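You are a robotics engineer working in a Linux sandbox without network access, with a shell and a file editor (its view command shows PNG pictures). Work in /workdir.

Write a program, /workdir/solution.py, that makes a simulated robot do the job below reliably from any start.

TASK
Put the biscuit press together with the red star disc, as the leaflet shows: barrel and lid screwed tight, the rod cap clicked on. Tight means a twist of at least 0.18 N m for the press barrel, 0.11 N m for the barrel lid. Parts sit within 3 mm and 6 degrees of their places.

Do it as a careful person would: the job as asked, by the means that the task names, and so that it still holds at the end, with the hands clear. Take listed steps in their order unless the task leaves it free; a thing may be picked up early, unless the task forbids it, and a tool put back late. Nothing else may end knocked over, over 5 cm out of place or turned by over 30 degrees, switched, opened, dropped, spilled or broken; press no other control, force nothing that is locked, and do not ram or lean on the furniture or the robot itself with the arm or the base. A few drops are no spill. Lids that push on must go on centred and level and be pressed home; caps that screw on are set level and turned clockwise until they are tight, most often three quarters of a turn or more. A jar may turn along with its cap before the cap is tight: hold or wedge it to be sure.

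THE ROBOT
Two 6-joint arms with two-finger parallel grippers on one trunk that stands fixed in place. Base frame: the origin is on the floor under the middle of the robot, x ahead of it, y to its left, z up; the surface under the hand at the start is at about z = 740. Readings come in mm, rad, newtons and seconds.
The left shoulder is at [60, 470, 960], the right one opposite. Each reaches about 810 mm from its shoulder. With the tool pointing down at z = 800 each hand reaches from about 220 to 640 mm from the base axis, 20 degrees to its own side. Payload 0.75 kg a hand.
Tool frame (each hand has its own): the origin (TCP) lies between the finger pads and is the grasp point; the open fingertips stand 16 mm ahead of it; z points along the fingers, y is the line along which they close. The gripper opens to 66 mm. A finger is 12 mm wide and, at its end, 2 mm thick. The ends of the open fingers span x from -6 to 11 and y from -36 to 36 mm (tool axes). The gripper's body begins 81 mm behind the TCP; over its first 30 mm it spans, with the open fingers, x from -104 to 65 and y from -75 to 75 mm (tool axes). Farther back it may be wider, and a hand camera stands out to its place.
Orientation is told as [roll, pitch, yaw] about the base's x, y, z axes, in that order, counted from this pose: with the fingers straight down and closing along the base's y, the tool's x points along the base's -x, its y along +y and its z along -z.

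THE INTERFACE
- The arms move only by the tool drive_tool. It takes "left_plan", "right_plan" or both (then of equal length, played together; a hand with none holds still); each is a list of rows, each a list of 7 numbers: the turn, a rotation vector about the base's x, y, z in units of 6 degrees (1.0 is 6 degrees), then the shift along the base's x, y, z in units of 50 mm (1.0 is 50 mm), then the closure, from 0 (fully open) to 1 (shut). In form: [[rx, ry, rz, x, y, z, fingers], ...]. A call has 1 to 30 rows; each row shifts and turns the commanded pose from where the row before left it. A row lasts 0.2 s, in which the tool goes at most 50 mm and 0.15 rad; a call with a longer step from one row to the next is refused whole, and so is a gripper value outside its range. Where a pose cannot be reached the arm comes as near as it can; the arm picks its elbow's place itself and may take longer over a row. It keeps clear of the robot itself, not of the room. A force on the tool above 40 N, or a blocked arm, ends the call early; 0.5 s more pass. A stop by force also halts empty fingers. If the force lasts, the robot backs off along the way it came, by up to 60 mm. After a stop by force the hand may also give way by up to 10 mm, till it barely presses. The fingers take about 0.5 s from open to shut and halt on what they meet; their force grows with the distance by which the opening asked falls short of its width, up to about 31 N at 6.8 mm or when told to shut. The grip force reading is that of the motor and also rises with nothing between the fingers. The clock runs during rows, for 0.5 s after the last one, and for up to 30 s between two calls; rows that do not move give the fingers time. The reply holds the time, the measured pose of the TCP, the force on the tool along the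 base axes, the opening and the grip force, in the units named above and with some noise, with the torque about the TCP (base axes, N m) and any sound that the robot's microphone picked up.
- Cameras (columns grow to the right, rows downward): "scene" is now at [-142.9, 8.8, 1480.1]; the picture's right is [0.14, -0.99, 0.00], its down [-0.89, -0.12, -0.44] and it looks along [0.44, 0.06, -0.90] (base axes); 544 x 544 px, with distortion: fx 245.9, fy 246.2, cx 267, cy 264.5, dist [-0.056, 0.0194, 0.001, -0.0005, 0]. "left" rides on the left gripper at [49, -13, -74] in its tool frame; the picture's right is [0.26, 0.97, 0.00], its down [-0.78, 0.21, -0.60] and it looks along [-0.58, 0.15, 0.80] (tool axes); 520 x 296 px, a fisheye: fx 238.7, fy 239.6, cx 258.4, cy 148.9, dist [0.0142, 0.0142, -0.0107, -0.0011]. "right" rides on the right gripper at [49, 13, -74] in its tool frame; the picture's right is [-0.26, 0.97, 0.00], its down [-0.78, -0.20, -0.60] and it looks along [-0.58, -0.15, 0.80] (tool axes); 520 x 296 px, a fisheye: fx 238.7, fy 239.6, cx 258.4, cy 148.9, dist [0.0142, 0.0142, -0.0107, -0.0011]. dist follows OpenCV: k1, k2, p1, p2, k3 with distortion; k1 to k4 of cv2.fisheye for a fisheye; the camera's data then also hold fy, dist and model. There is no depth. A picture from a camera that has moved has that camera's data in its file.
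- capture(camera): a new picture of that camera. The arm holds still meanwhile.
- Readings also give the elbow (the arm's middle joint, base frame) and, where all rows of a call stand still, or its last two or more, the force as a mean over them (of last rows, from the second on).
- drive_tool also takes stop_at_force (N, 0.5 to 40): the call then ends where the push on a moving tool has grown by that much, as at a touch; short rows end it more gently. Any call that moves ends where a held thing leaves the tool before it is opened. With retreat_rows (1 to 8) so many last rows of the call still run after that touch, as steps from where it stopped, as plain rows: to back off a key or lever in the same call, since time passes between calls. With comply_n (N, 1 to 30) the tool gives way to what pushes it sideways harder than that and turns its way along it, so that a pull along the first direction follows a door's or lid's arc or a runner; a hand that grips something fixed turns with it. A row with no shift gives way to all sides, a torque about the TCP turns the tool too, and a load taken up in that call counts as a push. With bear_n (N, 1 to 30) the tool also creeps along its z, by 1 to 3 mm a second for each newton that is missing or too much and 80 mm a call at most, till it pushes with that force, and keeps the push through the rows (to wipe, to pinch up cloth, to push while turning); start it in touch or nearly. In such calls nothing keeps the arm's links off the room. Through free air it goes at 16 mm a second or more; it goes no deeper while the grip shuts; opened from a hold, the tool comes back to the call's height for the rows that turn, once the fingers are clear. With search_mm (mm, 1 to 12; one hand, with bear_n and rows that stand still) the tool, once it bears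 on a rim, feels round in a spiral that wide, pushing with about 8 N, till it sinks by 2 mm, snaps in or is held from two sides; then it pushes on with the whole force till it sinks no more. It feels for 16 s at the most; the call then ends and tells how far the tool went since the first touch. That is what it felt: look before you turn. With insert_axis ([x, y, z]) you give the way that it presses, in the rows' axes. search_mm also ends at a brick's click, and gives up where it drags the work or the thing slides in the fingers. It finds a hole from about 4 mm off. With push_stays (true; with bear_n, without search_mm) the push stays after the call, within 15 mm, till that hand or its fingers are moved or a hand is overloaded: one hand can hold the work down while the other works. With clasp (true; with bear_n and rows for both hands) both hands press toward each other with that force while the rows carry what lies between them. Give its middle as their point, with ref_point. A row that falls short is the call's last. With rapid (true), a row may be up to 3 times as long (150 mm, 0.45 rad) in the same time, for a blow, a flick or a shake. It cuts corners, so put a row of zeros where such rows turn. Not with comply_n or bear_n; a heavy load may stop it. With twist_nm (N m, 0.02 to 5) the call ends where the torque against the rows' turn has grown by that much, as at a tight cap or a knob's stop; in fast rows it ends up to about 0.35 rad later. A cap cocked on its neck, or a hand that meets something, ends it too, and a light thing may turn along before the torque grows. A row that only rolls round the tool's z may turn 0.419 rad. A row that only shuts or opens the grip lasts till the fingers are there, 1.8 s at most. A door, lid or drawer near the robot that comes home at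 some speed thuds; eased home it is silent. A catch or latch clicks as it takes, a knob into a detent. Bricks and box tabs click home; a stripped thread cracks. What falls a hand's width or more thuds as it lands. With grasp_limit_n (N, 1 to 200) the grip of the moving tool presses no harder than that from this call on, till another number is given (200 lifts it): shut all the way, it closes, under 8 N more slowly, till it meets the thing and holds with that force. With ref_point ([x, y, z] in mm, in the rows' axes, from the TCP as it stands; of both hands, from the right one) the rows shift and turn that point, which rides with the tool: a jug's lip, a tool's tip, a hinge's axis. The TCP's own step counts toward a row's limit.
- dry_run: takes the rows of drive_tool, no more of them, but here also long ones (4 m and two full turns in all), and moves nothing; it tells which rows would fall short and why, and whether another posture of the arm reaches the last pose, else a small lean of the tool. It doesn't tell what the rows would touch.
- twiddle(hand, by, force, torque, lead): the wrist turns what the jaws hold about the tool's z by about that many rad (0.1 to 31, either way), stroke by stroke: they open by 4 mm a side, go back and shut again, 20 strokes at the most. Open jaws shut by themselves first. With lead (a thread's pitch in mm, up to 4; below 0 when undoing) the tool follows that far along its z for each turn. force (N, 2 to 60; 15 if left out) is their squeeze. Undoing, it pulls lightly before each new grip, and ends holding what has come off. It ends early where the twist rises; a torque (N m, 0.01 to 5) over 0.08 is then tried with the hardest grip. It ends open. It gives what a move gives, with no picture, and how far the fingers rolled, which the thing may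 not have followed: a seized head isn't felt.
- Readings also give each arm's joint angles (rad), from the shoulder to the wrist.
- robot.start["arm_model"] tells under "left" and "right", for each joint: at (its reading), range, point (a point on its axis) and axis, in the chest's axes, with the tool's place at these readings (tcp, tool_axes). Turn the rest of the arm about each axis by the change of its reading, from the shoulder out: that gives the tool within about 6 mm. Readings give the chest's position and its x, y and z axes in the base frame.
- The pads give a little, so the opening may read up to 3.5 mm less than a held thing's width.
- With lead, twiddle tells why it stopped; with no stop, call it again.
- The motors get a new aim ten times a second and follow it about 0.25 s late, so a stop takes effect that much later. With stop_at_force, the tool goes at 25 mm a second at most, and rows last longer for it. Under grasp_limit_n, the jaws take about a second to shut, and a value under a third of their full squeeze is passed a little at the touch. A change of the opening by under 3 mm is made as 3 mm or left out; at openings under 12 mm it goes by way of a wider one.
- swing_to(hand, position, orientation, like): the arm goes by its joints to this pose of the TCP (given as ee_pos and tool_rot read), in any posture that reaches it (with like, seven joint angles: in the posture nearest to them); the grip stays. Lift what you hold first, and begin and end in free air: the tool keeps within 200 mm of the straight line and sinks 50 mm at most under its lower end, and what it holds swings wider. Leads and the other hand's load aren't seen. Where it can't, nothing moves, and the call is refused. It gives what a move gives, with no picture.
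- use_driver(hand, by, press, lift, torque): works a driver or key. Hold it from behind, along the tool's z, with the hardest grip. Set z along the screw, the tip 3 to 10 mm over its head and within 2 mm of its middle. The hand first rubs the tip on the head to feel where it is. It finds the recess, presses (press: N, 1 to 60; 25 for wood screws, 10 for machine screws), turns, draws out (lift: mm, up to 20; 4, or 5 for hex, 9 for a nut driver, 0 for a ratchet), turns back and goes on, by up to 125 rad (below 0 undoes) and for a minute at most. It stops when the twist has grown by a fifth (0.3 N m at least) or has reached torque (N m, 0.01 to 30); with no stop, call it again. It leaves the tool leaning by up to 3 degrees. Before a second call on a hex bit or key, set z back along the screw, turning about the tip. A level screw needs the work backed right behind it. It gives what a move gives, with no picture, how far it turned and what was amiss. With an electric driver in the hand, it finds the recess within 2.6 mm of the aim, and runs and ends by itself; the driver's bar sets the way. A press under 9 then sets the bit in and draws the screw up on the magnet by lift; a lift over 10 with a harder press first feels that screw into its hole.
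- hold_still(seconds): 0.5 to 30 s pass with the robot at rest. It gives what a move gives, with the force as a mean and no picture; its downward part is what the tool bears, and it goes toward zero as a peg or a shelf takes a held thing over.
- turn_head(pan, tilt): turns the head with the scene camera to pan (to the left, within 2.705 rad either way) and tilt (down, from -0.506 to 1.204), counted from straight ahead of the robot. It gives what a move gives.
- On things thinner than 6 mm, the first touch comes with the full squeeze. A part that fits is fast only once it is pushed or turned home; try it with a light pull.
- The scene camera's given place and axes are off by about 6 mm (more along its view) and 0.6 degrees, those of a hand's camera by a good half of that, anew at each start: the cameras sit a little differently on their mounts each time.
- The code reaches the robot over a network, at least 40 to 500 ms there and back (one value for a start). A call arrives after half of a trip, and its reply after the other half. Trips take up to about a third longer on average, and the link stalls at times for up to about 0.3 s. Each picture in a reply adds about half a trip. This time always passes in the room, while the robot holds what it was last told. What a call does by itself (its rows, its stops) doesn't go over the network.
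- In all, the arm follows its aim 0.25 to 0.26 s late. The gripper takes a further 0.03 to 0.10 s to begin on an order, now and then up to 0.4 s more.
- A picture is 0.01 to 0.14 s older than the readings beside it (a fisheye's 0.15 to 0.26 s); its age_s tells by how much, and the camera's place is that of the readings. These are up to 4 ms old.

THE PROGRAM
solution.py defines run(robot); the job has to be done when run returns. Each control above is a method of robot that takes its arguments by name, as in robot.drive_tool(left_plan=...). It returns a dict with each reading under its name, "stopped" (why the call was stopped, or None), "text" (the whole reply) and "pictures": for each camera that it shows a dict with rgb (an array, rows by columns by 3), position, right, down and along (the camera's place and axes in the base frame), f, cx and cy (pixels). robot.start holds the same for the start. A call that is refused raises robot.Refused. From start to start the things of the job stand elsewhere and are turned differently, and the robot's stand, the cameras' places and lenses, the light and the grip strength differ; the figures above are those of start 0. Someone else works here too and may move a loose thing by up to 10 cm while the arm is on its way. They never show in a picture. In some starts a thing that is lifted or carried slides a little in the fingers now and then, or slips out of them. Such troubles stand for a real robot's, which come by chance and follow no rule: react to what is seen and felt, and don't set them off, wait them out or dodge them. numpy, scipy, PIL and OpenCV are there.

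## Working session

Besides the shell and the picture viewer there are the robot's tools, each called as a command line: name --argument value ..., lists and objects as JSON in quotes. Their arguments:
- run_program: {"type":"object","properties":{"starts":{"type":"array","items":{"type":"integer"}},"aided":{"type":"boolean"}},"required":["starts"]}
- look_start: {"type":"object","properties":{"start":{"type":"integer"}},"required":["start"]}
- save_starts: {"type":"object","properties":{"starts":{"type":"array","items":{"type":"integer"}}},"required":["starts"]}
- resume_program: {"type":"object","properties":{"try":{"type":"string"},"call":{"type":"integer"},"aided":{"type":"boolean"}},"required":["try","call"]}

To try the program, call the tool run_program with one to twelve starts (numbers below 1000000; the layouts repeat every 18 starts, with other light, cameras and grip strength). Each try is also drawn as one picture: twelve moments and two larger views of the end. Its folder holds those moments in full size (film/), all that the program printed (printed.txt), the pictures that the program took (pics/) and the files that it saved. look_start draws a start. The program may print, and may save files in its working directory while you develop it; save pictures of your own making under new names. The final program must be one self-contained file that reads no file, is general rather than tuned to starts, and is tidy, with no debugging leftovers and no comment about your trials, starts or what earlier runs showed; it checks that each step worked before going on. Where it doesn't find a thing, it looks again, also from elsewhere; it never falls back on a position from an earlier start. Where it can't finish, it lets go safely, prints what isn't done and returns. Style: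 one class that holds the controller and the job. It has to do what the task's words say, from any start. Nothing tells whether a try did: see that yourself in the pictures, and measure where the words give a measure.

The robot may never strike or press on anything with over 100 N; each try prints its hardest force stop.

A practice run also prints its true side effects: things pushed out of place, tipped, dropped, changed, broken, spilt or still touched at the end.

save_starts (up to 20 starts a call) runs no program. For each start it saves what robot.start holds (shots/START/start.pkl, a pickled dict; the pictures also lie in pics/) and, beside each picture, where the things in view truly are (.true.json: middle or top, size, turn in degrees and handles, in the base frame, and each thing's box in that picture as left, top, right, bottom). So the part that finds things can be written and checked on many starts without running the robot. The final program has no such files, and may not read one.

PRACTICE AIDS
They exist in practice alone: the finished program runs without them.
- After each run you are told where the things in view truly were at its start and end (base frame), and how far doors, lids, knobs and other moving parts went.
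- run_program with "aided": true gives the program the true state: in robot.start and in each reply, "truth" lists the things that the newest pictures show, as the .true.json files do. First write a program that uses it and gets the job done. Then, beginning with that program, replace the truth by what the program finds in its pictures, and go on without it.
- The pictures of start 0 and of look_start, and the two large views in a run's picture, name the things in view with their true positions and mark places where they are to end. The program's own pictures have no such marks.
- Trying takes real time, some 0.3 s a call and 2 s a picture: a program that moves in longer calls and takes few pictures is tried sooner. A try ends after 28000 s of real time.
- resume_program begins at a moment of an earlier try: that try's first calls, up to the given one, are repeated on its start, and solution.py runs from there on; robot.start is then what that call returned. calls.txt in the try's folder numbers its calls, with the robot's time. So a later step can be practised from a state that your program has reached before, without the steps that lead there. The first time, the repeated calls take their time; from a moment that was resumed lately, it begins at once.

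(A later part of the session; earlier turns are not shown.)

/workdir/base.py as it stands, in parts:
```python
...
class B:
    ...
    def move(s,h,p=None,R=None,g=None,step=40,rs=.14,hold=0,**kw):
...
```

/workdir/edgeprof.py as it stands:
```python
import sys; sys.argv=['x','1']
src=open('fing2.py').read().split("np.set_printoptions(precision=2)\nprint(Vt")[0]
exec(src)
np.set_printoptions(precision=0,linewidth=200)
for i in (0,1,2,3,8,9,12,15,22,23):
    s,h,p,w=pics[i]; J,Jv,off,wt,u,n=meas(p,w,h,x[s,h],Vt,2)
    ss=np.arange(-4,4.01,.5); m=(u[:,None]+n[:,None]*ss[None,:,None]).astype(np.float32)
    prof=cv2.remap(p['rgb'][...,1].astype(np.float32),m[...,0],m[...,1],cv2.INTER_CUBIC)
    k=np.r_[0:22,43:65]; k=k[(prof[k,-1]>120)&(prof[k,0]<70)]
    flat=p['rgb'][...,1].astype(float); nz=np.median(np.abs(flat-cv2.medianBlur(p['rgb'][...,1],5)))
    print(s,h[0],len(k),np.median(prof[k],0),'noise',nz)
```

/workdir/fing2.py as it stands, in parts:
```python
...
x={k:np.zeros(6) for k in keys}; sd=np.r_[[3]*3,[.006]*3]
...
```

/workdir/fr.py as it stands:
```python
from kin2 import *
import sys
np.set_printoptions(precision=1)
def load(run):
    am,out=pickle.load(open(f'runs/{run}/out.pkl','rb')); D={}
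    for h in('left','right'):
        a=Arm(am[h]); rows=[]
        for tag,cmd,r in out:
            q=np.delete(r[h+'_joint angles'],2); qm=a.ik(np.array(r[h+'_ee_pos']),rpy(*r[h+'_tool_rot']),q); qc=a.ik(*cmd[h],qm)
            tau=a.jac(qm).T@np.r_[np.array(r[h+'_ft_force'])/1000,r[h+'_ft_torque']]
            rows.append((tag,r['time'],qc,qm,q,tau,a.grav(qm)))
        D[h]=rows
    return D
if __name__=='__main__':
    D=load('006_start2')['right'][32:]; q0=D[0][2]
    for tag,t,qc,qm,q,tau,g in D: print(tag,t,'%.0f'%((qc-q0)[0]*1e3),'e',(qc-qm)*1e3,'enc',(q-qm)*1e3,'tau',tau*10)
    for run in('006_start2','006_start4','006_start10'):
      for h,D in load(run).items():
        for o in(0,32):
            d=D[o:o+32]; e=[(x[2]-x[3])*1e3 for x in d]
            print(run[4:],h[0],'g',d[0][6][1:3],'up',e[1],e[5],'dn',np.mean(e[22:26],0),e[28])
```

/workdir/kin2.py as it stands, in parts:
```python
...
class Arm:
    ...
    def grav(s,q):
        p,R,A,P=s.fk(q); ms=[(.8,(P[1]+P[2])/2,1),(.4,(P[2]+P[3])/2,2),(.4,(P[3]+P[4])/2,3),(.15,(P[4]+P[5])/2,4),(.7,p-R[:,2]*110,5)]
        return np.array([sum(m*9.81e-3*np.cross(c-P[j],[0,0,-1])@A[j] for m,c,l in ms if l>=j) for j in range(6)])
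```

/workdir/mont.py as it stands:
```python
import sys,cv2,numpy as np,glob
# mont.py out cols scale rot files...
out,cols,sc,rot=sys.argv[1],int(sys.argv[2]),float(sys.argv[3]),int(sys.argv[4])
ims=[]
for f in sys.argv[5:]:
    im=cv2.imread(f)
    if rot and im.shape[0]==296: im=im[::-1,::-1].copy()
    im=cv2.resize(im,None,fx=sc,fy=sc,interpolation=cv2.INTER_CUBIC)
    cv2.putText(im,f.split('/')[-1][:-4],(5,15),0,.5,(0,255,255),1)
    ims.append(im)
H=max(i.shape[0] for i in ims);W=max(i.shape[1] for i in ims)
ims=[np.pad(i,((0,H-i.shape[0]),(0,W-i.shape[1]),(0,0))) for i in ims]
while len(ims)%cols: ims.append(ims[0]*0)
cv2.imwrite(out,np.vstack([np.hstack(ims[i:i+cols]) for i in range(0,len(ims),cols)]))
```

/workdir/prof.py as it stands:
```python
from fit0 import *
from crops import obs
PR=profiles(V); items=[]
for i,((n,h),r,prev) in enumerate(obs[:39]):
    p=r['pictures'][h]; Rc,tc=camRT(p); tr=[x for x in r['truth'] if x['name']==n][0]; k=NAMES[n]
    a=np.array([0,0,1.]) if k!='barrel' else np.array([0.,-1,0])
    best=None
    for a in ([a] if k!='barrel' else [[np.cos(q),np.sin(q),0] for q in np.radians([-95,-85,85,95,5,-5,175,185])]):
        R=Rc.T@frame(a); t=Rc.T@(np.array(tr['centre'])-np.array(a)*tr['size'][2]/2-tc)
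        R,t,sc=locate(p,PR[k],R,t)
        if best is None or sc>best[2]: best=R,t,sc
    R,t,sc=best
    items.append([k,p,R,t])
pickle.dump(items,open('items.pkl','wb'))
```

View /workdir/start0/pics/000_scene.png

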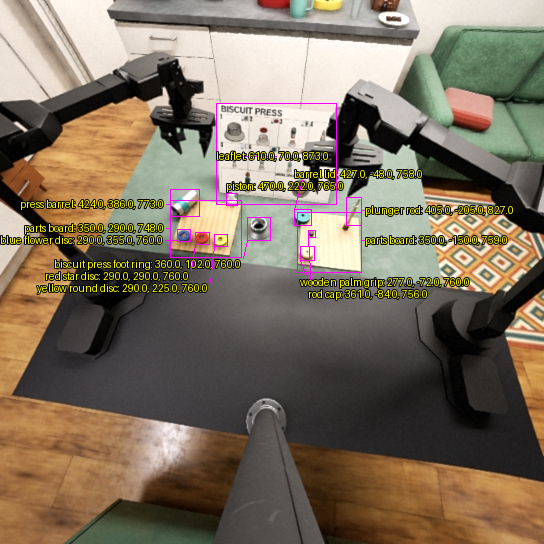

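```bash
cd /workdir; rm -f items.pkl items2.pkl; python3 - <<'E'
import json,pickle
short={'biscuit press foot ring':'ring','red star disc':'disc','piston':'pist','press barrel':'barr','barrel lid':'lid','wooden palm grip':'grip','rod cap':'cap','plunger rod':'rod','leaflet':'leaf'}
for s in range(18):
    seen={}
    for c in ('scene','left','right'):
        for t in json.load(open(f'shots/{s}/pics/000_{c}.true.json'))['things']:
            if t['name'] in short: seen[short[t['name']]]=t
    print(s,' '.join(f"{k}({t['centre'][0]:.0f},{t['centre'][1]:.0f},{t['centre'][2]:.0f}"+(f" t{t['tilt']:.0f}" if t['tilt']>3 else '')+(f" y{t['yaw']:.0f}" if k in('barr','leaf') else '')+")" for k in short.values() if k in seen for t in [seen[k]]))
st=pickle.load(open('shots/0/start.pkl','rb'))
print(st['arm_model']['left'])
print(json.load(open('shots/0/pics/000_scene.true.json'))['things'][:3])
E
ls v runs/004_start1 runs/004_start1/pics runs/005_start11/pics | head -120
```

```text
0 ring(360,102,760) disc(290,290,760) pist(470,222,765 t22) barr(424,386,773 t87 y-26) lid(427,-48,758) grip(277,-72,760) cap(361,-84,756) rod(405,-205,827) leaf(610,70,873 y-90)
1 ring(440,84,760) disc(390,290,760) pist(492,175,764 t21) barr(564,334,772 t79 y-50) lid(556,88,750) grip(381,-171,760) cap(452,-242,756) rod(509,-228,827) leaf(710,70,873 y-90)
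2 ring(497,-42,760) disc(424,192,760) pist(603,272,764 t20) barr(495,269,773 t86 y71) lid(586,-172,758) grip(468,-296,760) cap(481,-147,752 t30) rod(562,-321,827)
3 ring(360,-16,760) disc(290,249,760) pist(397,174,767) barr(484,379,765 t90 y-79) lid(459,-153,758) grip(467,-305,760) cap(381,-150,756) rod(413,-267,827) leaf(610,20,873 y-90)
4 ring(422,60,760) disc(390,240,760) pist(559,355,764 t22) barr(534,263,773 t86 y-17) lid(520,-60,750) grip(356,-315,757 t26) cap(417,-304,756) rod(505,-255,827) leaf(710,-78,873 y-93)
5 ring(434,28,760) disc(390,240,760) pist(495,195,767) barr(523,311,773 t87 y73) lid(534,-126,758) grip(442,-240,760) cap(370,-242,756) rod(505,-255,827) leaf(699,-27,873 y-90)
6 ring(370,-43,760) disc(340,190,760) pist(439,254,767) barr(584,149,765 t87 y-168) lid(490,24,750) grip(318,-304,760) cap(411,-351,756) rod(469,-306,827) leaf(654,-123,873 y-90)
7 ring(365,43,760) disc(290,240,760) pist(355,195,767) barr(496,234,765 t88 y0) lid(452,-94,755 t11) grip(408,-315,757 t25) cap(350,-298,756) rod(405,-255,827) leaf(610,20,873 y-90)
8 ring(345,47,760) disc(299,244,760) pist(394,224,767) barr(444,345,773 t87 y-136) lid(453,23,750) grip(431,-311,760) cap(379,-82,750 t86) rod(418,-262,827) leaf(611,8,873 y-91)
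9 ring(335,8,760) disc(290,190,760) pist(471,156,764 t21) barr(368,221,773 t87 y-174) lid(444,-184,758) grip(340,-179,760) cap(266,-342,756) rod(415,-306,827) leaf(602,71,873 y-90)
10 ring(514,40,760) disc(398,251,760) pist(576,298,764 t21) barr(557,177,774 t90 y157) lid(552,-132,758) grip(570,-230,757 t25) cap(480,-194,756) rod(505,-255,827)
11 ring(380,38,760) disc(290,240,760) pist(395,195,767) barr(432,327,774 t90 y-175) lid(423,-115,758) grip(309,-265,760) cap(265,-203,756) rod(409,-259,827) leaf(606,-51,873 y-86)
12 ring(319,87,760) disc(300,293,760) pist(462,384,767) barr(387,281,773 t87 y4) lid(434,-80,758) grip(359,-243,760) cap(321,-154,756) rod(400,-210,827) leaf(592,44,873 y-90)
13 ring(397,-25,760) disc(340,240,760) pist(519,297,765 t23) barr(426,346,772 t79 y45) lid(460,-189,758) grip(390,-280,760) cap(277,-278,750 t90) rod(455,-255,827) leaf(661,-11,873 y-86)
14 ring(371,60,760) disc(330,255,760) pist(428,244,767) barr(462,344,773 t87 y-158) lid(482,-175,758) grip(373,-86,757 t29) cap(418,-299,756) rod(455,-255,827) leaf(653,51,873 y-87)
15 ring(400,8,760) disc(343,195,760) pist(491,310,764 t18) barr(502,203,773 t87 y-114) lid(496,-121,754 t9) grip(323,-180,760) cap(412,-339,756) rod(455,-305,827) leaf(660,-30,873 y-90)
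16 ring(381,53,760) disc(290,240,760) pist(360,263,767) barr(465,202,770 t98 y-75) lid(458,-72,754 t9) grip(287,-113,760) cap(431,-206,756) rod(410,-253,827) leaf(610,20,873 y-90)
17 ring(373,42,760) disc(340,240,760) pist(522,324,764 t18) barr(424,199,773 t87 y25) lid(482,-148,758) grip(340,-132,760) cap(413,-238,756) rod(466,-248,827) leaf(661,-14,873 y-96)
{'at': [0.49358, 0.10489, 0.0, 1.54881, -0.00122, 1.50029, 0.49253], 'range': [[-3.05433, 3.05433], [-1.81514, 1.22173], [0.0, 0.0], [0.03491, 3.10669], [-3.05433, 3.05433], [-1.8326, 2.19911], [-3.05433, 3.05433]], 'point': [[60.0, 470.0, -48.0], [60.0, 470.0, 0.0], [60.0, 470.0, 0.0], [139.8, 427.1, 292.1], [315.3, 332.6, 275.6], [403.1, 285.4, 267.3], [402.0, 286.1, 162.6]], 'axis': [[0.0, 0.0, -1.0], [0.4738, 0.8806, 0.0], [0.0, 0.0, 0.0], [0.4738, 0.8806, 0.0], [-0.8776, 0.4722, 0.0827], [0.4739, 0.8806, 0.0012], [0.0102, -0.0068, 0.9999]], 'slides': [False, False, False, False, False, False, False], 'tcp': [401.1, 286.8, 67.6], 'tool_axes': [[-1.0, 0.0005, 0.0094], [0.0005, 1.0, 0.0068], [-0.0094, 0.0068, -0.9999]]}
[{'name': 'biscuit press foot ring', 'centre': [360.0, 102.0, 760.0], 'size': [84.0, 84.0, 40.0], 'yaw': -166.0, 'tilt': 0, 'foot_top_z': [740.0, 780.0], 'box': [247, 217, 270, 240]}, {'name': 'red star disc', 'centre': [290.0, 290.0, 760.0], 'size': [46.0, 46.0, 8.0], 'yaw': -90.0, 'tilt': 0, 'foot_top_z': [756.0, 764.0], 'box': [195, 232, 209, 244]}, {'name': 'piston', 'centre': [470.0, 222.0, 765.0], 'size': [40.0, 40.0, 38.0], 'yaw': -105.0, 'tilt': 22, 'foot_top_z': [738.0, 791.0], 'box': [226, 193, 237, 205]}]
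runs/004_start1:
calls.txt
film
film.png
out.pkl
pics
printed.txt
solution.py

runs/004_start1/pics:
000_left.json
000_left.png
000_right.json
000_right.png
000_scene.json
000_scene.png

runs/005_start11/pics:
000_left.json
000_left.png
000_right.json
000_right.png
000_scene.json
000_scene.png
003_scene.json
003_scene.png
005_left.json
005_left.png
008_left.json
008_left.png
010_left.json
010_left.png
012_left.json
012_left.png
015_left.json
015_left.png
017_left.json
017_left.png
019_left.json
019_left.png
022_left.json
022_left.png
024_left.json
024_left.png
027_left.json
027_left.png
029_left.json
029_left.png
031_left.json
031_left.png
034_left.json
034_left.png
036_left.json
036_left.png
038_left.json
038_left.png
041_left.json
041_left.png
044_left.json
044_left.png
046_left.json
046_left.png
049_left.json
049_left.png
053_right.json
053_right.png
055_right.json
055_right.png
057_right.json
057_right.png
060_right.json
060_right.png
062_right.json
062_right.png
064_right.json
064_right.png
067_right.json
067_right.png
069_right.json
069_right.png
072_right.json
072_right.png
074_right.json
074_right.png
076_right.json
076_right.png
079_right.json
079_right.png
081_right.json
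081_right.png
083_right.json
083_right.png
086_right.json
086_right.png
088_right.json
088_right.png
092_right.json
092_right.png
094_right.json
094_right.png
096_right.json
096_right.png
099_right.json
099_right.png
102_right.json
102_right.png
105_right.json
105_right.png
107_right.json
107_right.png
109_right.json
109_right.png
112_right.json
112_right.png

v:
a.png
b.png
```

```bash
cd /workdir; ls runs/003_start0/pics runs/002_start1/pics; cat runs/005_start11/calls.txt | head -20; python3 mont.py v/a.png 3 1 1 runs/005_start11/pics/0{05,12,19,27,34,41}_left.png runs/005_start11/pics/0{53,60,67,74,81,88}_right.png
```

```text
runs/002_start1/pics:
000_left.json
000_left.png
000_right.json
000_right.png
000_scene.json
000_scene.png

runs/003_start0/pics:
000_left.json
000_left.png
000_right.json
000_right.png
000_scene.json
000_scene.png
005_scene.json
005_scene.png
007_right.json
007_right.png
009_right.json
009_right.png
012_right.json
012_right.png
014_right.json
014_right.png
018_left.json
018_left.png
020_left.json
020_left.png
023_left.json
023_left.png
025_left.json
025_left.png
027_left.json
027_left.png
030_left.json
030_left.png
032_left.json
032_left.png
034_left.json
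034_left.png
038_right.json
038_right.png
040_right.json
040_right.png
043_right.json
043_right.png
046_right.json
046_right.png
1 2.3 s drive_tool
2 4.3 s drive_tool
3 4.6 s capture
4 8.7 s drive_tool
5 9.1 s capture
6 10.4 s drive_tool
7 10.6 s capture
8 12.0 s drive_tool
9 12.3 s capture
10 14.2 s drive_tool
11 14.5 s capture
12 16.1 s drive_tool
13 16.4 s capture
14 18.9 s drive_tool
15 19.2 s capture
16 20.5 s drive_tool
17 20.8 s capture
18 22.8 s drive_tool
19 23.1 s capture
20 25.2 s drive_tool
```

View /workdir/v/a.png

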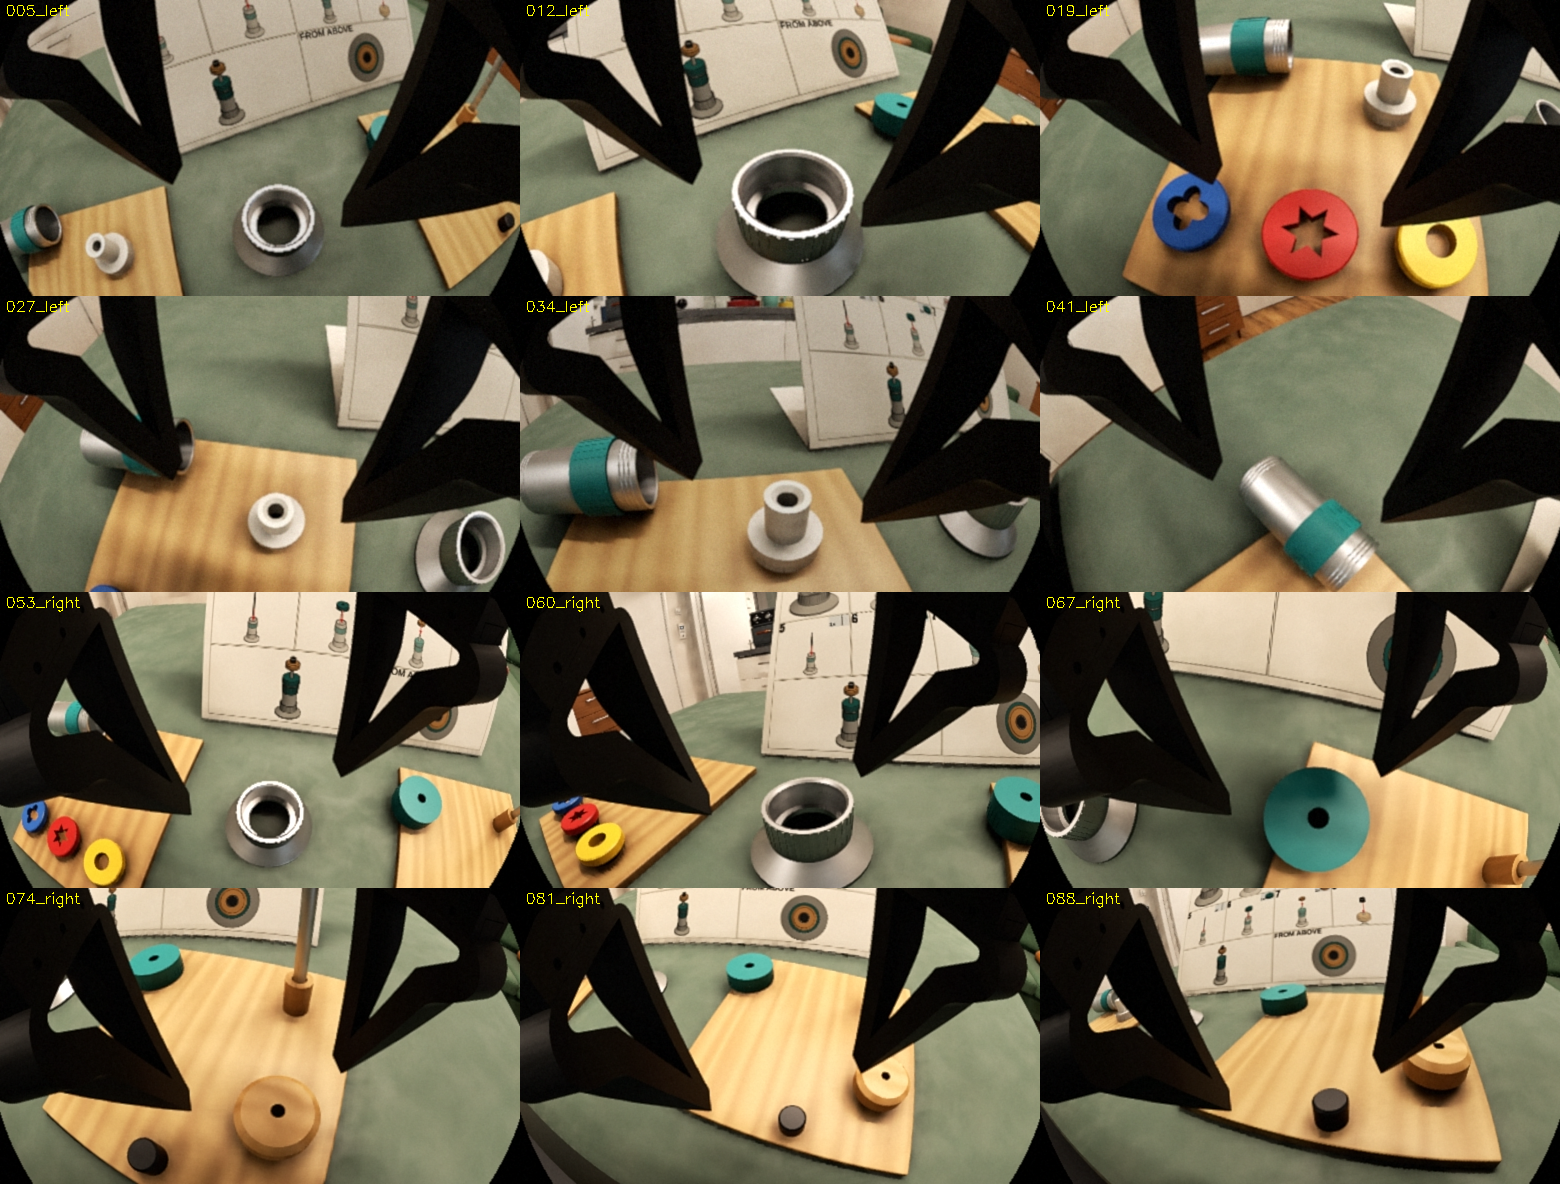

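```bash
mkdir -p /workdir/src /workdir/old; cd /workdir; mv ba0.py ba1.py campose.py edgeprof.py fr.py kin.py prof.py prof2.py old/ 2>/dev/null
cat > src/a_head.py <<'E'
"""Assembles the biscuit press with two soft-jointed arms and their hand cameras."""
from types import SimpleNamespace as Record

import cv2
import numpy as np
from scipy.spatial.transform import Rotation

HANDS = ("left", "right")
OTHER = {"left": "right", "right": "left"}
UP = np.array([0.0, 0.0, 1.0])
DEG = np.pi / 180
TABLE_Z = 740.0
BOARD_Z = 748.0
OPEN = 66.0

# Arm geometry (mm, rad). Joints: waist, shoulder, elbow, forearm roll, wrist pitch, wrist roll.
UPPER_ARM, FOREARM, HAND_LENGTH, UPPER_ARM_RISE = 305.94, 300.0, 199.75, 1.3734
JOINT_LOW = np.array([-3.054, -1.815, 0.035, -3.054, -1.832, -3.054])
JOINT_HIGH = np.array([3.054, 1.221, 3.106, 3.054, 2.199, 3.054])
END_TO_TOOL = np.array([[0.0, 0.0, 1.0], [0.0, 1.0, 0.0], [-1.0, 0.0, 0.0]])


def unit(v):
    v = np.asarray(v, float)
    return v / (np.linalg.norm(v, axis=-1, keepdims=True) + 1e-12)


def turn(vector):
    return Rotation.from_rotvec(vector).as_matrix()


def turn_vector(matrix):
    return Rotation.from_matrix(matrix).as_rotvec()


def pose(rotation=np.eye(3), position=(0.0, 0.0, 0.0)):
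    """Homogeneous transforms; both arguments may be stacks."""
    shape = np.broadcast_shapes(np.shape(rotation)[:-2], np.shape(position)[:-1])
    result = np.zeros(shape + (4, 4))
    result[..., :3, :3], result[..., :3, 3], result[..., 3, 3] = rotation, position, 1.0
    return result


def shift(x=0.0, y=0.0, z=0.0):
    return pose(position=(x, y, z))


def nudge(delta):
    """The transform of a small shift and turn, given as six numbers."""
    return pose(turn(delta[3:]), delta[:3])


def inverse(transform):
    back = np.swapaxes(transform[..., :3, :3], -1, -2)
    return pose(back, -(back @ transform[..., :3, 3:])[..., 0])


def carry(transform, points):
    return points @ np.swapaxes(transform[..., :3, :3], -1, -2) + transform[..., None, :3, 3]


def adjoint(transform):
    rotation = transform[:3, :3]
    lever = np.cross(transform[:3, 3], rotation.T).T
    return np.block([[rotation, lever], [np.zeros((3, 3)), rotation]])


def align(a, b):
    """The shortest rotation that takes direction a to direction b."""
    normal = np.cross(a, b)
    if np.linalg.norm(normal) < 1e-9:
        normal = np.cross(a, [0.6, 0.8, 0.0]) * 1e-9
    return turn(unit(normal * 1e9) * np.arctan2(np.linalg.norm(normal), np.dot(a, b)))


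def angle(a, b):
    return np.arccos(np.clip((unit(a) * unit(b)).sum(-1), -1, 1))


def links(shoulder, q):
    """Elbow, wrist, tool pose and forearm axes for a stack of joint vectors."""
    q = np.asarray(q)
    upper = Rotation.from_euler("ZY", np.stack([q[..., 0], q[..., 1] - UPPER_ARM_RISE], -1))
    fore = Rotation.from_euler("ZY", np.stack([q[..., 0], q[..., 1] + q[..., 2] - np.pi / 2], -1))
    end = (fore * Rotation.from_euler("XYX", q[..., 3:])).as_matrix()
    fore = fore.as_matrix()
    elbow = shoulder + UPPER_ARM * upper.as_matrix()[..., 0]
    wrist = elbow + FOREARM * fore[..., 0]
    return elbow, wrist, pose(end @ END_TO_TOOL, wrist + HAND_LENGTH * end[..., 0]), fore


def forward(shoulder, q):
    return links(shoulder, q)[2]


def joint_twists(shoulder, q):
    """6 x 6: the tool's twist about the base origin for a turn of each joint."""
    elbow, wrist, tool, fore = links(shoulder, q)
    pitch = turn(fore[:, 0] * q[3]) @ fore[:, 1]
    axes = np.array([UP, fore[:, 1], fore[:, 1], fore[:, 0], pitch, tool[:3, 2]])
    points = np.array([shoulder, shoulder, elbow, wrist, wrist, wrist])
    return np.vstack([np.cross(points, axes).T, axes.T])


def solve_arm(shoulder, tool):
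    """Both wrist postures (..., 2, 6) for a stack of tool poses; the elbow is up."""
    arm = tool[..., :3, 3] - HAND_LENGTH * tool[..., :3, 2] - shoulder
    span = np.clip(np.linalg.norm(arm, axis=-1), 20, UPPER_ARM + FOREARM - 0.01)
    rise = np.arctan2(arm[..., 2], np.hypot(arm[..., 0], arm[..., 1]))
    upper = rise + np.arccos((span**2 + UPPER_ARM**2 - FOREARM**2) / (2 * span * UPPER_ARM))
    lower = rise - np.arccos((span**2 + FOREARM**2 - UPPER_ARM**2) / (2 * span * FOREARM))
    waist = np.arctan2(arm[..., 1], arm[..., 0])
    fore = Rotation.from_euler("ZY", np.stack([waist, -lower], -1).reshape(-1, 2)).as_matrix()
    fore = fore.reshape(waist.shape + (3, 3))
    m = np.swapaxes(fore, -1, -2) @ tool[..., :3, :3] @ END_TO_TOOL.T
    big = [waist, UPPER_ARM_RISE - upper, np.pi / 2 - UPPER_ARM_RISE + upper - lower]
    postures = [big + [np.arctan2(s * m[..., 1, 0], -s * m[..., 2, 0]),
                       s * np.arccos(np.clip(m[..., 0, 0], -1, 1)),
                       np.arctan2(s * m[..., 0, 1], s * m[..., 0, 2])] for s in (1, -1)]
    return np.stack([np.stack(p, -1) for p in postures], -2)


def dead_band(shoulder, q):
    """How far each joint's aim must lead it before friction lets it move."""
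    elbow, wrist, tool, _ = links(shoulder, q)
    masses = 0.6 * elbow + 0.75 * wrist + 0.7 * (tool[..., :3, 3] - 110 * tool[..., :3, 2])
    load = 9.81e-3 * np.linalg.norm((masses - 2.05 * shoulder)[..., :2], axis=-1)
    band = np.zeros(np.shape(q)) + [2.0, 6.0, 10.0, 4.0, 6.0, 2.0]
    band[..., 1] += 2.1 * load
    return band * 1e-3
E
cat > t1.py <<'E'
exec(open('src/a_head.py').read())
import pickle, kin2
np.set_printoptions(precision=4,suppress=True,linewidth=200)
for s in (0,3,11):
  st=pickle.load(open(f'shots/{s}/start.pkl','rb'))
  for h in HANDS:
    m=st['arm_model'][h]; P=np.array(m['point']); print(h,st['chest position'],P[1],np.linalg.norm(P[3]-P[1]),np.linalg.norm(P[5]-P[3]),np.linalg.norm(m['tcp']-P[5]),np.arcsin((P[3]-P[1])[2]/np.linalg.norm(P[3]-P[1]))+m['at'][1])
log=pickle.load(open('runs/005_start11/log.pkl','rb'))
for h,m in (('left',-1),('right',1)):
    sh=np.array([60,-470*m,960.]); E=[]
    for tag,r in log:
        if tag!='move': continue
        q=np.delete(r[h+'_joint angles'],2)*[m,1,1,m,1,m]; T=forward(sh,q)
        R=Rotation.from_euler('xyz',r[h+'_tool_rot']).as_matrix()@np.diag([-1,1,-1.])
        E.append(np.r_[T[:3,3]-r[h+'_ee_pos'],1e3*turn_vector(T[:3,:3]@R.T),np.abs(solve_arm(sh,T)-q).max(1).min(),dead_band(sh,q)[1]*1e3])
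    E=np.array(E); print(E.mean(0),E.std(0))
    a=kin2.Arm(pickle.load(open('shots/11/start.pkl','rb'))['arm_model'][h]); print(6+2.1*abs(a.grav(q*[m,1,1,m,1,m])[1]),dead_band(sh,q))
    J=joint_twists(sh,q); d=np.array([1,2,3,4,5,6])*1e-5; T2=forward(sh,q+d); x=J@d; print(1e3*(T2[:3,3]-T[:3,3]),1e3*(x[:3]+np.cross(x[3:],T[:3,3])))
E
python3 t1.py; cat old/ba1.py | tail -30
```

```text
left [0.1, 0.2, 960.1] [ 60. 470.   0.] 305.82815436123605 300.0346979934154 199.7149218260869 1.3749260695338728
right [0.1, 0.2, 960.1] [  60. -470.    0.] 305.8397946638076 300.0081332230845 199.7177508385271 1.374863995021616
left [-0.1, 0.1, 960.1] [ 60. 470.   0.] 305.874794646437 299.99728332103274 199.8164157420506 1.3747485643541728
right [-0.1, 0.1, 960.1] [  60. -470.    0.] 305.8395167403977 299.97156531911486 199.70783660137124 1.3747712600641364
left [0.1, 0.1, 959.9] [ 60. 470.   0.] 305.84366921680754 300.0632933232587 199.71865210840974 1.374870089860254
right [0.1, 0.1, 959.9] [  60. -470.    0.] 305.85128739307277 299.976299063776 199.8084582794232 1.3748111084351262
    if not Os: continue
    for o in Os:
        if o['i'] not in Q:
            R=o['Rc']@mR.T; Q[o['i']]=arm.ik(o['tc']-R@mt,R,np.delete(o['q'],2)); G[o['i']]=arm.grav(Q[o['i']])
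    for mode in modes:
        n=18+nb+6*len(ids); x=np.zeros(n)
        sd=np.r_[[.05]*6,[3]*3,[.006]*3,[.01 if mode!='off' else 1e-7]*3,[.05 if mode!='off' else 1e-7]*3,[.3]*nb,[.005 if mode=='free' else 1e-7]*(6*len(ids))]
        for it in range(14):
            H=np.diag(1/sd**2); g=-x/sd**2; E=[]; cost=0
            for o in Os:
                i=o['i']; j=18+nb+6*ids.index(i); k=18+3*names.index((o['name'],tuple(o['b'])))
                p,R,A,P=arm.fk(Q[i]+x[:6]+x[12:18]*G[i]+x[j:j+6]); Rw=R@rod(x[9:12])@mR; tw=p+R@(mt+x[6:9]); b=o['b']+x[k:k+3]
                e=np.r_[Rw.T@(b-tw)-o['t'],np.cross(o['R'][:,2],Rw.T[:,2])]
                J=np.zeros((6,n)); Jq=-np.r_[Rw.T@np.cross(A,b-P).T,Rw.T@A.T]
                J[:,:6]=Jq; J[:,12:18]=Jq*G[i]; J[:,j:j+6]=Jq; J[:3,6:9]=-Rw.T@R; J[:,9:12]=-np.r_[Rw.T@np.cross(R.T,b-tw).T,Rw.T@R]; J[:3,k:k+3]=Rw.T
                m2=e@o['H']@e; w=1/(1+m2/(10 if it>4 else 1000)); cost+=5*np.log1p(m2/10)
                H+=w*J.T@o['H']@J; g-=w*J.T@o['H']@e; E.append((o,e,m2))
            x=x+np.linalg.solve(H,g)
        lat=[np.linalg.norm(np.cross(e[:3]+np.cross(e[3:],o['R'][:,2]*15),unit(o['t']))) for o,e,_ in E]
        S=np.sqrt(np.diag(np.linalg.inv(H)))
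        np.set_printoptions(precision=2)
        print(mode,h,'cost %.0f'%cost,len(Os),'off',np.degrees(x[:6]),'mount',x[6:9],np.degrees(x[9:12]),'lat med %.2f 90%% %.2f'%(np.median(lat),np.percentile(lat,90)))
        if mode!='off': print('    sag deg/Nm',np.degrees(x[13:17]),'+-',np.degrees(S[13:17]))
        if mode=='free':
            print('    free sd',np.degrees(x[18+nb:].reshape(-1,6).std(0)))
            for k in sorted({o['k'] for o in Os}):
                e=np.array([[e[:3]@unit(o['t']),np.degrees(np.linalg.norm(e[3:]))] for o,e,_ in E if o['k']==k and np.linalg.norm(o['t'])<230])
                if len(e): print('    ',k,len(e),'range err',np.median(e[:,0]).round(2),e[:,0].std().round(2),'tilt err',np.median(e[:,1]).round(2))
if __name__=='__main__':
    run(pickle.load(open('obs11.pkl','rb')),pickle.load(open('shots/11/start.pkl','rb')))Traceback (most recent call last):
  File "/workdir/t1.py", line 11, in <module>
    for tag,r in log:
        ^^^^^
ValueError: too many values to unpack (expected 2)
```

```bash
cd /workdir; sed -i 's/305.94, 300.0, 199.75, 1.3734/305.84, 300.0, 199.74, 1.3748/' src/a_head.py; cat crops.py; python3 - <<'E'
import pickle
log=pickle.load(open('/workdir/runs/005_start11/log.pkl','rb'))
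print(type(log),len(log),[type(x) for x in log[0]], type(log[1]))
E
cp old/ba1.py .; python3 ba1.py; rm ba1.py; cat runs/005_start11/printed.txt | head -20
```

```text
from vis0 import *
import sys
L=pickle.load(open('runs/005_start11/log.pkl','rb'))
obs=[e for e in L if len(e)==3]
def sheet(ids,out,cols=5):
    ims=[]
    for i in ids:
        (n,h),r,prev=obs[i]; p=r['pictures'][h]; R,t=camRT(p)
        tr=[x for x in r['truth'] if x['name']==n][0]
        d=R.T@(np.array(tr['centre'])-t); D=np.linalg.norm(d)
        f=380*D/(max(tr['size'])*1.25+25)
        im=rectify(p,d,R.T@np.array([0.3,0,1]),f,380)[:,:,::-1].copy()
        cv2.putText(im,f'{i} {D:.0f}',(5,15),0,.5,(0,255,255),1); ims.append(im)
    while len(ims)%cols: ims.append(ims[0]*0)
    cv2.imwrite(out,np.vstack([np.hstack(ims[i:i+cols]) for i in range(0,len(ims),cols)]))
if __name__=='__main__':
    print([(i,o[0][0][-5:]) for i,o in enumerate(obs)])
    sheet(range(0,20),'v/a.png'); sheet(range(20,39),'v/b.png')
<class 'list'> 94 [<class 'str'>, <class 'dict'>] <class 'tuple'>
off left cost 687 54 off [ 0.79  1.03 -1.17 -3.54  1.39 -1.81] mount [-9.11  1.43  6.51] [-0.4   0.73  0.04] lat med 0.99 90% 2.74
sag left cost 625 54 off [ 0.84  2.19 -1.61 -3.65  1.84 -1.77] mount [-8.46  1.98  4.94] [-0.18  0.15  0.03] lat med 0.78 90% 2.23
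    sag deg/Nm [-0.08 -0.03 -1.96 -0.78] +- [0.01 0.02 0.25 0.12]
free left cost 292 54 off [ 0.9   1.28 -0.45 -3.8   2.26 -1.57] mount [-8.11  0.9   4.12] [-0.19  0.25  0.04] lat med 0.37 90% 2.07
    sag deg/Nm [ 0.09 -0.55 -0.4  -0.8 ] +- [0.06 0.19 1.52 0.57]
    free sd [0.11 0.11 0.12 0.1  0.17 0.16]
     disc 12 range err -0.1 2.51 tilt err 3.18
     piston 12 range err -0.42 5.69 tilt err 0.73
     ring 7 range err -0.03 0.86 tilt err 0.31
off right cost 754 70 off [ 0.95  0.16 -0.28 -2.14 -1.19  2.14] mount [-2.02  2.73 -1.45] [-0.34 -0.16 -0.01] lat med 0.60 90% 1.51
sag right cost 708 70 off [ 0.85 -0.58  0.17 -2.03 -1.42  1.99] mount [-2.3   3.63 -0.74] [-0.07  0.18 -0.02] lat med 0.58 90% 1.56
    sag deg/Nm [ 0.06 -0.06  1.67  0.33] +- [0.   0.01 0.22 0.07]
free right cost 362 70 off [ 0.47 -0.47 -0.31 -1.75 -1.91  1.7 ] mount [-0.2   5.44 -3.41] [ 0.14  0.4  -0.04] lat med 0.21 90% 0.82
    sag deg/Nm [0.08 0.09 0.21 0.55] +- [0.04 0.14 1.72 0.58]
    free sd [0.07 0.18 0.14 0.1  0.18 0.12]
     cap 8 range err -5.12 2.32 tilt err 7.24
     disc 2 range err -9.63 0.43 tilt err 2.9
     grip 7 range err -0.24 2.78 tilt err 1.12
     lid 5 range err 0.11 1.28 tilt err 0.27
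     ring 5 range err -0.15 0.55 tilt err 0.45
     rod 5 range err -0.52 0.64 tilt err 0.5
```

```bash
cd /workdir; sed -i 's/for tag,r in log:/for tag,r in [e for e in log if len(e)==2]:/' t1.py; python3 t1.py | tail -6
cat > src/m0.py <<'E'
class Motion:
    def __init__(self, robot):
        self.robot = robot
        self.arms = {}
        for hand, side in zip(HANDS, (-1, 1)):
            shoulder = np.array(robot.start["arm_model"][hand]["point"][1]) + robot.start["chest position"]
            self.arms[hand] = Record(shoulder=shoulder, signs=np.array([side, 1, 1, side, 1, side]),
                                     lead=np.zeros(6), closure=0.0)
        self.read(robot.start)
        self.log = []

    def read(self, reply):
        self.reply = reply
        for hand, arm in self.arms.items():
            arm.q = np.delete(reply[hand + "_joint angles"], 2) * arm.signs
            arm.width = reply[hand + "_width"]

    def drive(self, hand, path, rest=True, **options):
        arm = self.arms[hand]
        path = np.vstack([arm.q, path])
        steps = np.diff(path, axis=0)
        way = np.sign(steps) * (np.abs(steps) > 2e-4)
        leads = [arm.lead]
        for sign, band in zip(way, dead_band(arm.shoulder, path[1:])):
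            leads.append(np.where(sign != 0, sign * band, leads[-1]))
        aims = [arm.q + arm.lead, arm.q + leads[1]] + list(path[1:] + leads[1:])
        if rest:
            aims += [aims[-1]] * 2 + [path[-1]]
        poses = forward(arm.shoulder, np.array(aims))
        rows = []
        for a, b in zip(poses, poses[1:]):
            spin, step = turn_vector(b[:3, :3] @ a[:3, :3].T), b[:3, 3] - a[:3, 3]
            n = int(max(np.linalg.norm(spin) / 0.145, np.linalg.norm(step) / 48)) + 1
            rows += [[*(spin / (6 * DEG * n)).tolist(), *(step / (50 * n)).tolist(), arm.closure]] * n
        for first in range(0, len(rows), 30):
            reply = self.robot.drive_tool(**{hand + "_plan": rows[first:first + 30]}, **options)
            self.read(reply)
            if reply["stopped"]:
                print('STOP', reply['text'][:300])
                break
        band = dead_band(arm.shoulder, arm.q)
        moved = np.abs(arm.q - path[0]) > 3e-3
        if rest:
            arm.lead = np.where(moved, 0, np.clip(path[-1] - arm.q, -band, band))
        else:
            arm.lead = aims[-1] - arm.q
        return reply

    def nearest(self, hand, tool, q):
        both = solve_arm(self.arms[hand].shoulder, tool)
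        cost = np.abs(both - q).sum(1) + 100 * ((both < JOINT_LOW) | (both > JOINT_HIGH)).any(1)
        return both[cost.argmin()]

    def swing(self, hand, q, **kw):
        arm = self.arms[hand]
        n = int(np.abs(q - arm.q).max() / 0.08) + 1
        self.drive(hand, np.linspace(arm.q, q, n + 1)[1:], **kw)

    def goto(self, hand, tool, fix=1):
        q = self.nearest(hand, tool, self.arms[hand].q)
        for k in range(1 + fix):
            self.swing(hand, q)
            print(hand, k, 'q', np.round(q, 2), 'err mrad', np.round(1e3 * (self.arms[hand].q - q), 0))

    def snap(self, cam, tag=''):
        r = self.robot.capture(camera=cam)
        self.log.append(dict(tag=tag, cam=cam, pic=r['pictures'][cam], truth=r.get('truth'), q={h: a.q for h, a in self.arms.items()}, w={h: a.width for h, a in self.arms.items()}))

    def grip(self, hand, c, **kw):
        self.arms[hand].closure = c
        self.read(self.robot.drive_tool(**{hand + "_plan": [[0] * 6 + [c]] * 3}, **kw))


def toolpose(p, az, lean, spin=0):
    return pose(turn([0, 0, az * DEG]) @ turn([0, -lean * DEG, 0]) @ np.diag([-1., 1, -1]) @ turn([0, 0, spin * DEG]), p)
E
cat > e1.py <<'E'
def run(robot):
    import pickle
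    np.set_printoptions(precision=2, suppress=True, linewidth=200)
    m = Motion(robot)
    m.goto('left', toolpose([270, 260, 950], -45, 0), 0)
    m.goto('right', toolpose([260, -130, 930], 60, 0), 0)
    # left camera looks sideways at the right hand
    m.goto('left', toolpose([290, 110, 960], -100, 75), 0)
    for spin in (-160, -120, -75, -30, 15, 60, 105, 150):
        m.goto('right', toolpose([260, -130, 930], 60, 0, spin), 0)
        m.snap('left', 'shape')
    m.snap('scene', 'shape')
    m.grip('right', 1.0)
    for spin in (60, -30):
        m.goto('right', toolpose([260, -130, 930], 60, 0, spin), 0)
        m.snap('left', 'shape')
    m.grip('right', 0.0)
    m.goto('right', toolpose([260, -300, 1000], 40, 0), 0)
    m.goto('left', toolpose([290, 110, 900], -55, 0), 0)
    m.snap('scene')
    ring = [t for t in m.log[-1]['truth'] if 'ring' in t['name']][0]['centre']
    m.goto('left', toolpose([ring[0] - 12, ring[1] + 5, 830], -55, 0), 1)
    a = m.arms['left']; q0 = a.q.copy()
    m.snap('scene'); m.snap('left', 'b0')
    for j in range(6):
        for d in (.012, .024, .012, 0, -.012, 0):
            q = a.q.copy(); q[j] = q0[j] + d
            m.swing('left', q); print(j, d, np.round(1e3 * (a.q - q), 0))
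            m.snap('left', f'b{j}')
    pickle.dump(m.log, open('log.pkl', 'wb'))
E
cat src/a_head.py src/m0.py e1.py > solution.py
```

```text
[-0.119   0.0169 -0.0649  0.4194  0.9626 -0.6261  0.     16.2859] [0.2905 0.1803 0.2624 0.9978 1.1098 0.8308 0.     3.6835]
13.074541586232307 [0.002  0.0139 0.01   0.004  0.006  0.002 ]
[-16.2178  14.5987 -12.0578] [-16.2175  14.5987 -12.059 ]
[-0.111  -0.0331  0.0313 -0.3252  0.8756  0.0855  0.     15.7701] [0.2194 0.2368 0.2856 1.0689 0.8749 0.9434 0.     4.9048]
7.756383932810215 [0.002  0.0085 0.01   0.004  0.006  0.002 ]
[ -1.6134 -12.0474 -21.9379] [ -1.6128 -12.0467 -21.9383]
```

run_program --starts '[0]' --aided true

```text
start 0: the program ran to its end; ended at 168 s after 108 calls; force stops 0; side effects: none; picture: runs/007_start0/film.png
truly, at the start (base frame, mm): biscuit press foot ring middle [360.0, 102.0, 760.0], turned -166.0 degrees; red star disc middle [290.0, 290.0, 760.0], turned -90.0 degrees; piston middle [470.0, 222.0, 765.0], turned -105.0 degrees; plunger rod middle [405.0, -205.0, 827.0], turned -90.0 degrees; wooden palm grip middle [277.0, -72.0, 760.0], turned -72.0 degrees; press barrel middle [424.0, 386.0, 773.0], turned -26.0 degrees; barrel lid middle [427.0, -48.0, 758.0], turned -13.0 degrees; rod cap middle [361.0, -84.0, 756.0], turned -23.0 degrees; parts board middle [350.0, 290.0, 748.0], turned -90.0 degrees; yellow round disc middle [290.0, 225.0, 760.0], turned -90.0 degrees; blue flower disc middle [290.0, 355.0, 760.0], turned -90.0 degrees; parts board middle [350.0, -150.0, 759.0], turned -90.0 degrees; leaflet middle [610.0, 70.0, 873.0], turned -90.0 degrees
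truly, at the end (base frame, mm): biscuit press foot ring middle [360.0, 102.0, 760.0], turned -166.0 degrees; red star disc middle [290.0, 290.0, 760.0], turned -90.0 degrees; piston middle [470.0, 222.0, 765.0], turned -105.0 degrees; plunger rod middle [405.0, -205.0, 827.0], turned -90.0 degrees; wooden palm grip middle [277.0, -72.0, 760.0], turned -72.0 degrees; press barrel middle [424.0, 386.0, 773.0], turned -26.0 degrees; barrel lid middle [427.0, -48.0, 758.0], turned -13.0 degrees; rod cap middle [361.0, -84.0, 756.0], turned -23.0 degrees; yellow round disc middle [290.0, 225.0, 760.0], turned -90.0 degrees; parts board middle [350.0, 290.0, 748.0], turned -90.0 degrees; leaflet middle [610.0, 70.0, 873.0], turned -90.0 degrees; blue flower disc middle [290.0, 355.0, 760.0], turned -90.0 degrees; parts board middle [350.0, -150.0, 759.0], turned -90.0 degrees
 11.]
right 0 q [ 1.04  0.19  1.76  0.    1.18 -0.01] err mrad [ -9.  -7.  10.  21.  10. -16.]
left 0 q [-0.57  0.21  2.23 -1.71  1.12  2.42] err mrad [-0.  9.  8. -7.  2.  4.]
right 0 q [ 1.04  0.19  1.76  0.    1.18 -2.8 ] err mrad [ -8.  38. -39.   5.  52. -14.]
right 0 q [ 1.04  0.19  1.76  0.    1.18 -2.1 ] err mrad [ 10.  -4.  -7. -21.   6.  17.]
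right 0 q [ 1.04  0.19  1.76  0.    1.18 -1.32] err mrad [ 10.  12.  -2. -12.   8.  17.]
right 0 q [ 1.04  0.19  1.76  0.    1.18 -0.53] err mrad [ 10.  -4.  -0. -17.  12.  14.]
right 0 q [1.04 0.19 1.76 0.   1.18 0.25] err mrad [  8.  17. -14. -17.  19.  17.]
right 0 q [1.04 0.19 1.76 0.   1.18 1.04] err mrad [ 13.   7. -14. -35.  17.  20.]
right 0 q [1.04 0.19 1.76 0.   1.18 1.82] err mrad [ 13.   1. -14. -19.  13.  23.]
right 0 q [1.04 0.19 1.76 0.   1.18 2.61] err mrad [ 13.   1. -21. -26.  19.  18.]
right 0 q [1.04 0.19 1.76 0.   1.18 1.04] err mrad [ -4.   3.  -5.  21.  13. -14.]
right 0 q [ 1.04  0.19  1.76  0.    1.18 -0.53] err mrad [-4.  5. -5.  9. 13. -9.]
right 0 q [ 0.7  -0.3   2.08  0.    1.35  0.01] err mrad [-1.  8. -7. -7. 13.  1.]
left 0 q [-1.    0.33  1.67  0.    1.14 -0.04] err mrad [-1.  7. -0.  5. 11.  5.]
left 0 q [-0.9   0.55  1.57  0.    1.03  0.06] err mrad [-1. -2.  9. -5. -3.  7.]
left 1 q [-0.9   0.55  1.57  0.    1.03  0.06] err mrad [-0.  5. -2.  2. -7. -3.]
0 0.012 [-1.  0.  2.  0.  0.  0.]
0 0.024 [ 1.  0. -2.  0.  0.  0.]
0 0.012 [ 2. -2.  2.  1.  0.  0.]
0 0 [ 0.  0.  0.  0. -1.  0.]
0 -0.012 [-2. -2.  2.  0.  0. -4.]
0 0 [ 0.  0. -2.  0.  1.  4.]
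1 0.012 [2. 3. 0. 0. 2. 5.]
1 0.024 [ 0. -5.  0. -3.  4.  0.]
1 0.012 [ 2.  1. -2.  2.  0. -7.]
1 0 [ 0. -2.  0. -2. -2.  5.]
1 -0.012 [ 2.  3. -1. -2.  0.  4.]
1 0 [ 0. -4.  0. -3. -2. -2.]
2 0.012 [ 0.  0.  4. -2.  2.  0.]
2 0.024 [ 1.  0. -1. -3.  0. -2.]
2 0.012 [ 2.  0. -5. -2.  0.  0.]
2 0 [ 2.  0. -3. -4.  0. -1.]
2 -0.012 [ 2.  0. -3.  4.  0. -6.]
2 0 [0. 0. 9. 0. 2. 0.]
3 0.012 [ 0. -2.  0. -2. -2.  0.]
3 0.024 [ 1.  0. -2. -2.  0.  4.]
3 0.012 [ 0.  0. -1.  5.  2. -4.]
3 0 [ 2.  0.  0.  0. -2.  0.]
3 -0.012 [ 4.  0.  0. -9.  0.  6.]
3 0 [ 0.  0. -2.  3.  0. -2.]
4 0.012 [0. 0. 0. 2. 4. 0.]
4 0.024 [ 0.  0.  0.  0. -3.  0.]
4 0.012 [ 0.  0.  0.  3. -5. -4.]
4 0 [ 0.  0.  0. -1.  2.  2.]
4 -0.012 [ 0. -1. -2.  3.  4. -3.]
4 0 [0. 0. 0. 0. 0. 3.]
5 0.012 [0. 0. 0. 0. 0. 0.]
5 0.024 [ 0.  0. -2.  0.  0. -5.]
5 0.012 [0. 0. 0. 0. 0. 7.]
5 0 [ 0.  0. -1.  0.  0.  2.]
5 -0.012 [ 0.  0.  0.  0. -1. -2.]
5 0 [0. 0. 0. 0. 0. 0.]
```

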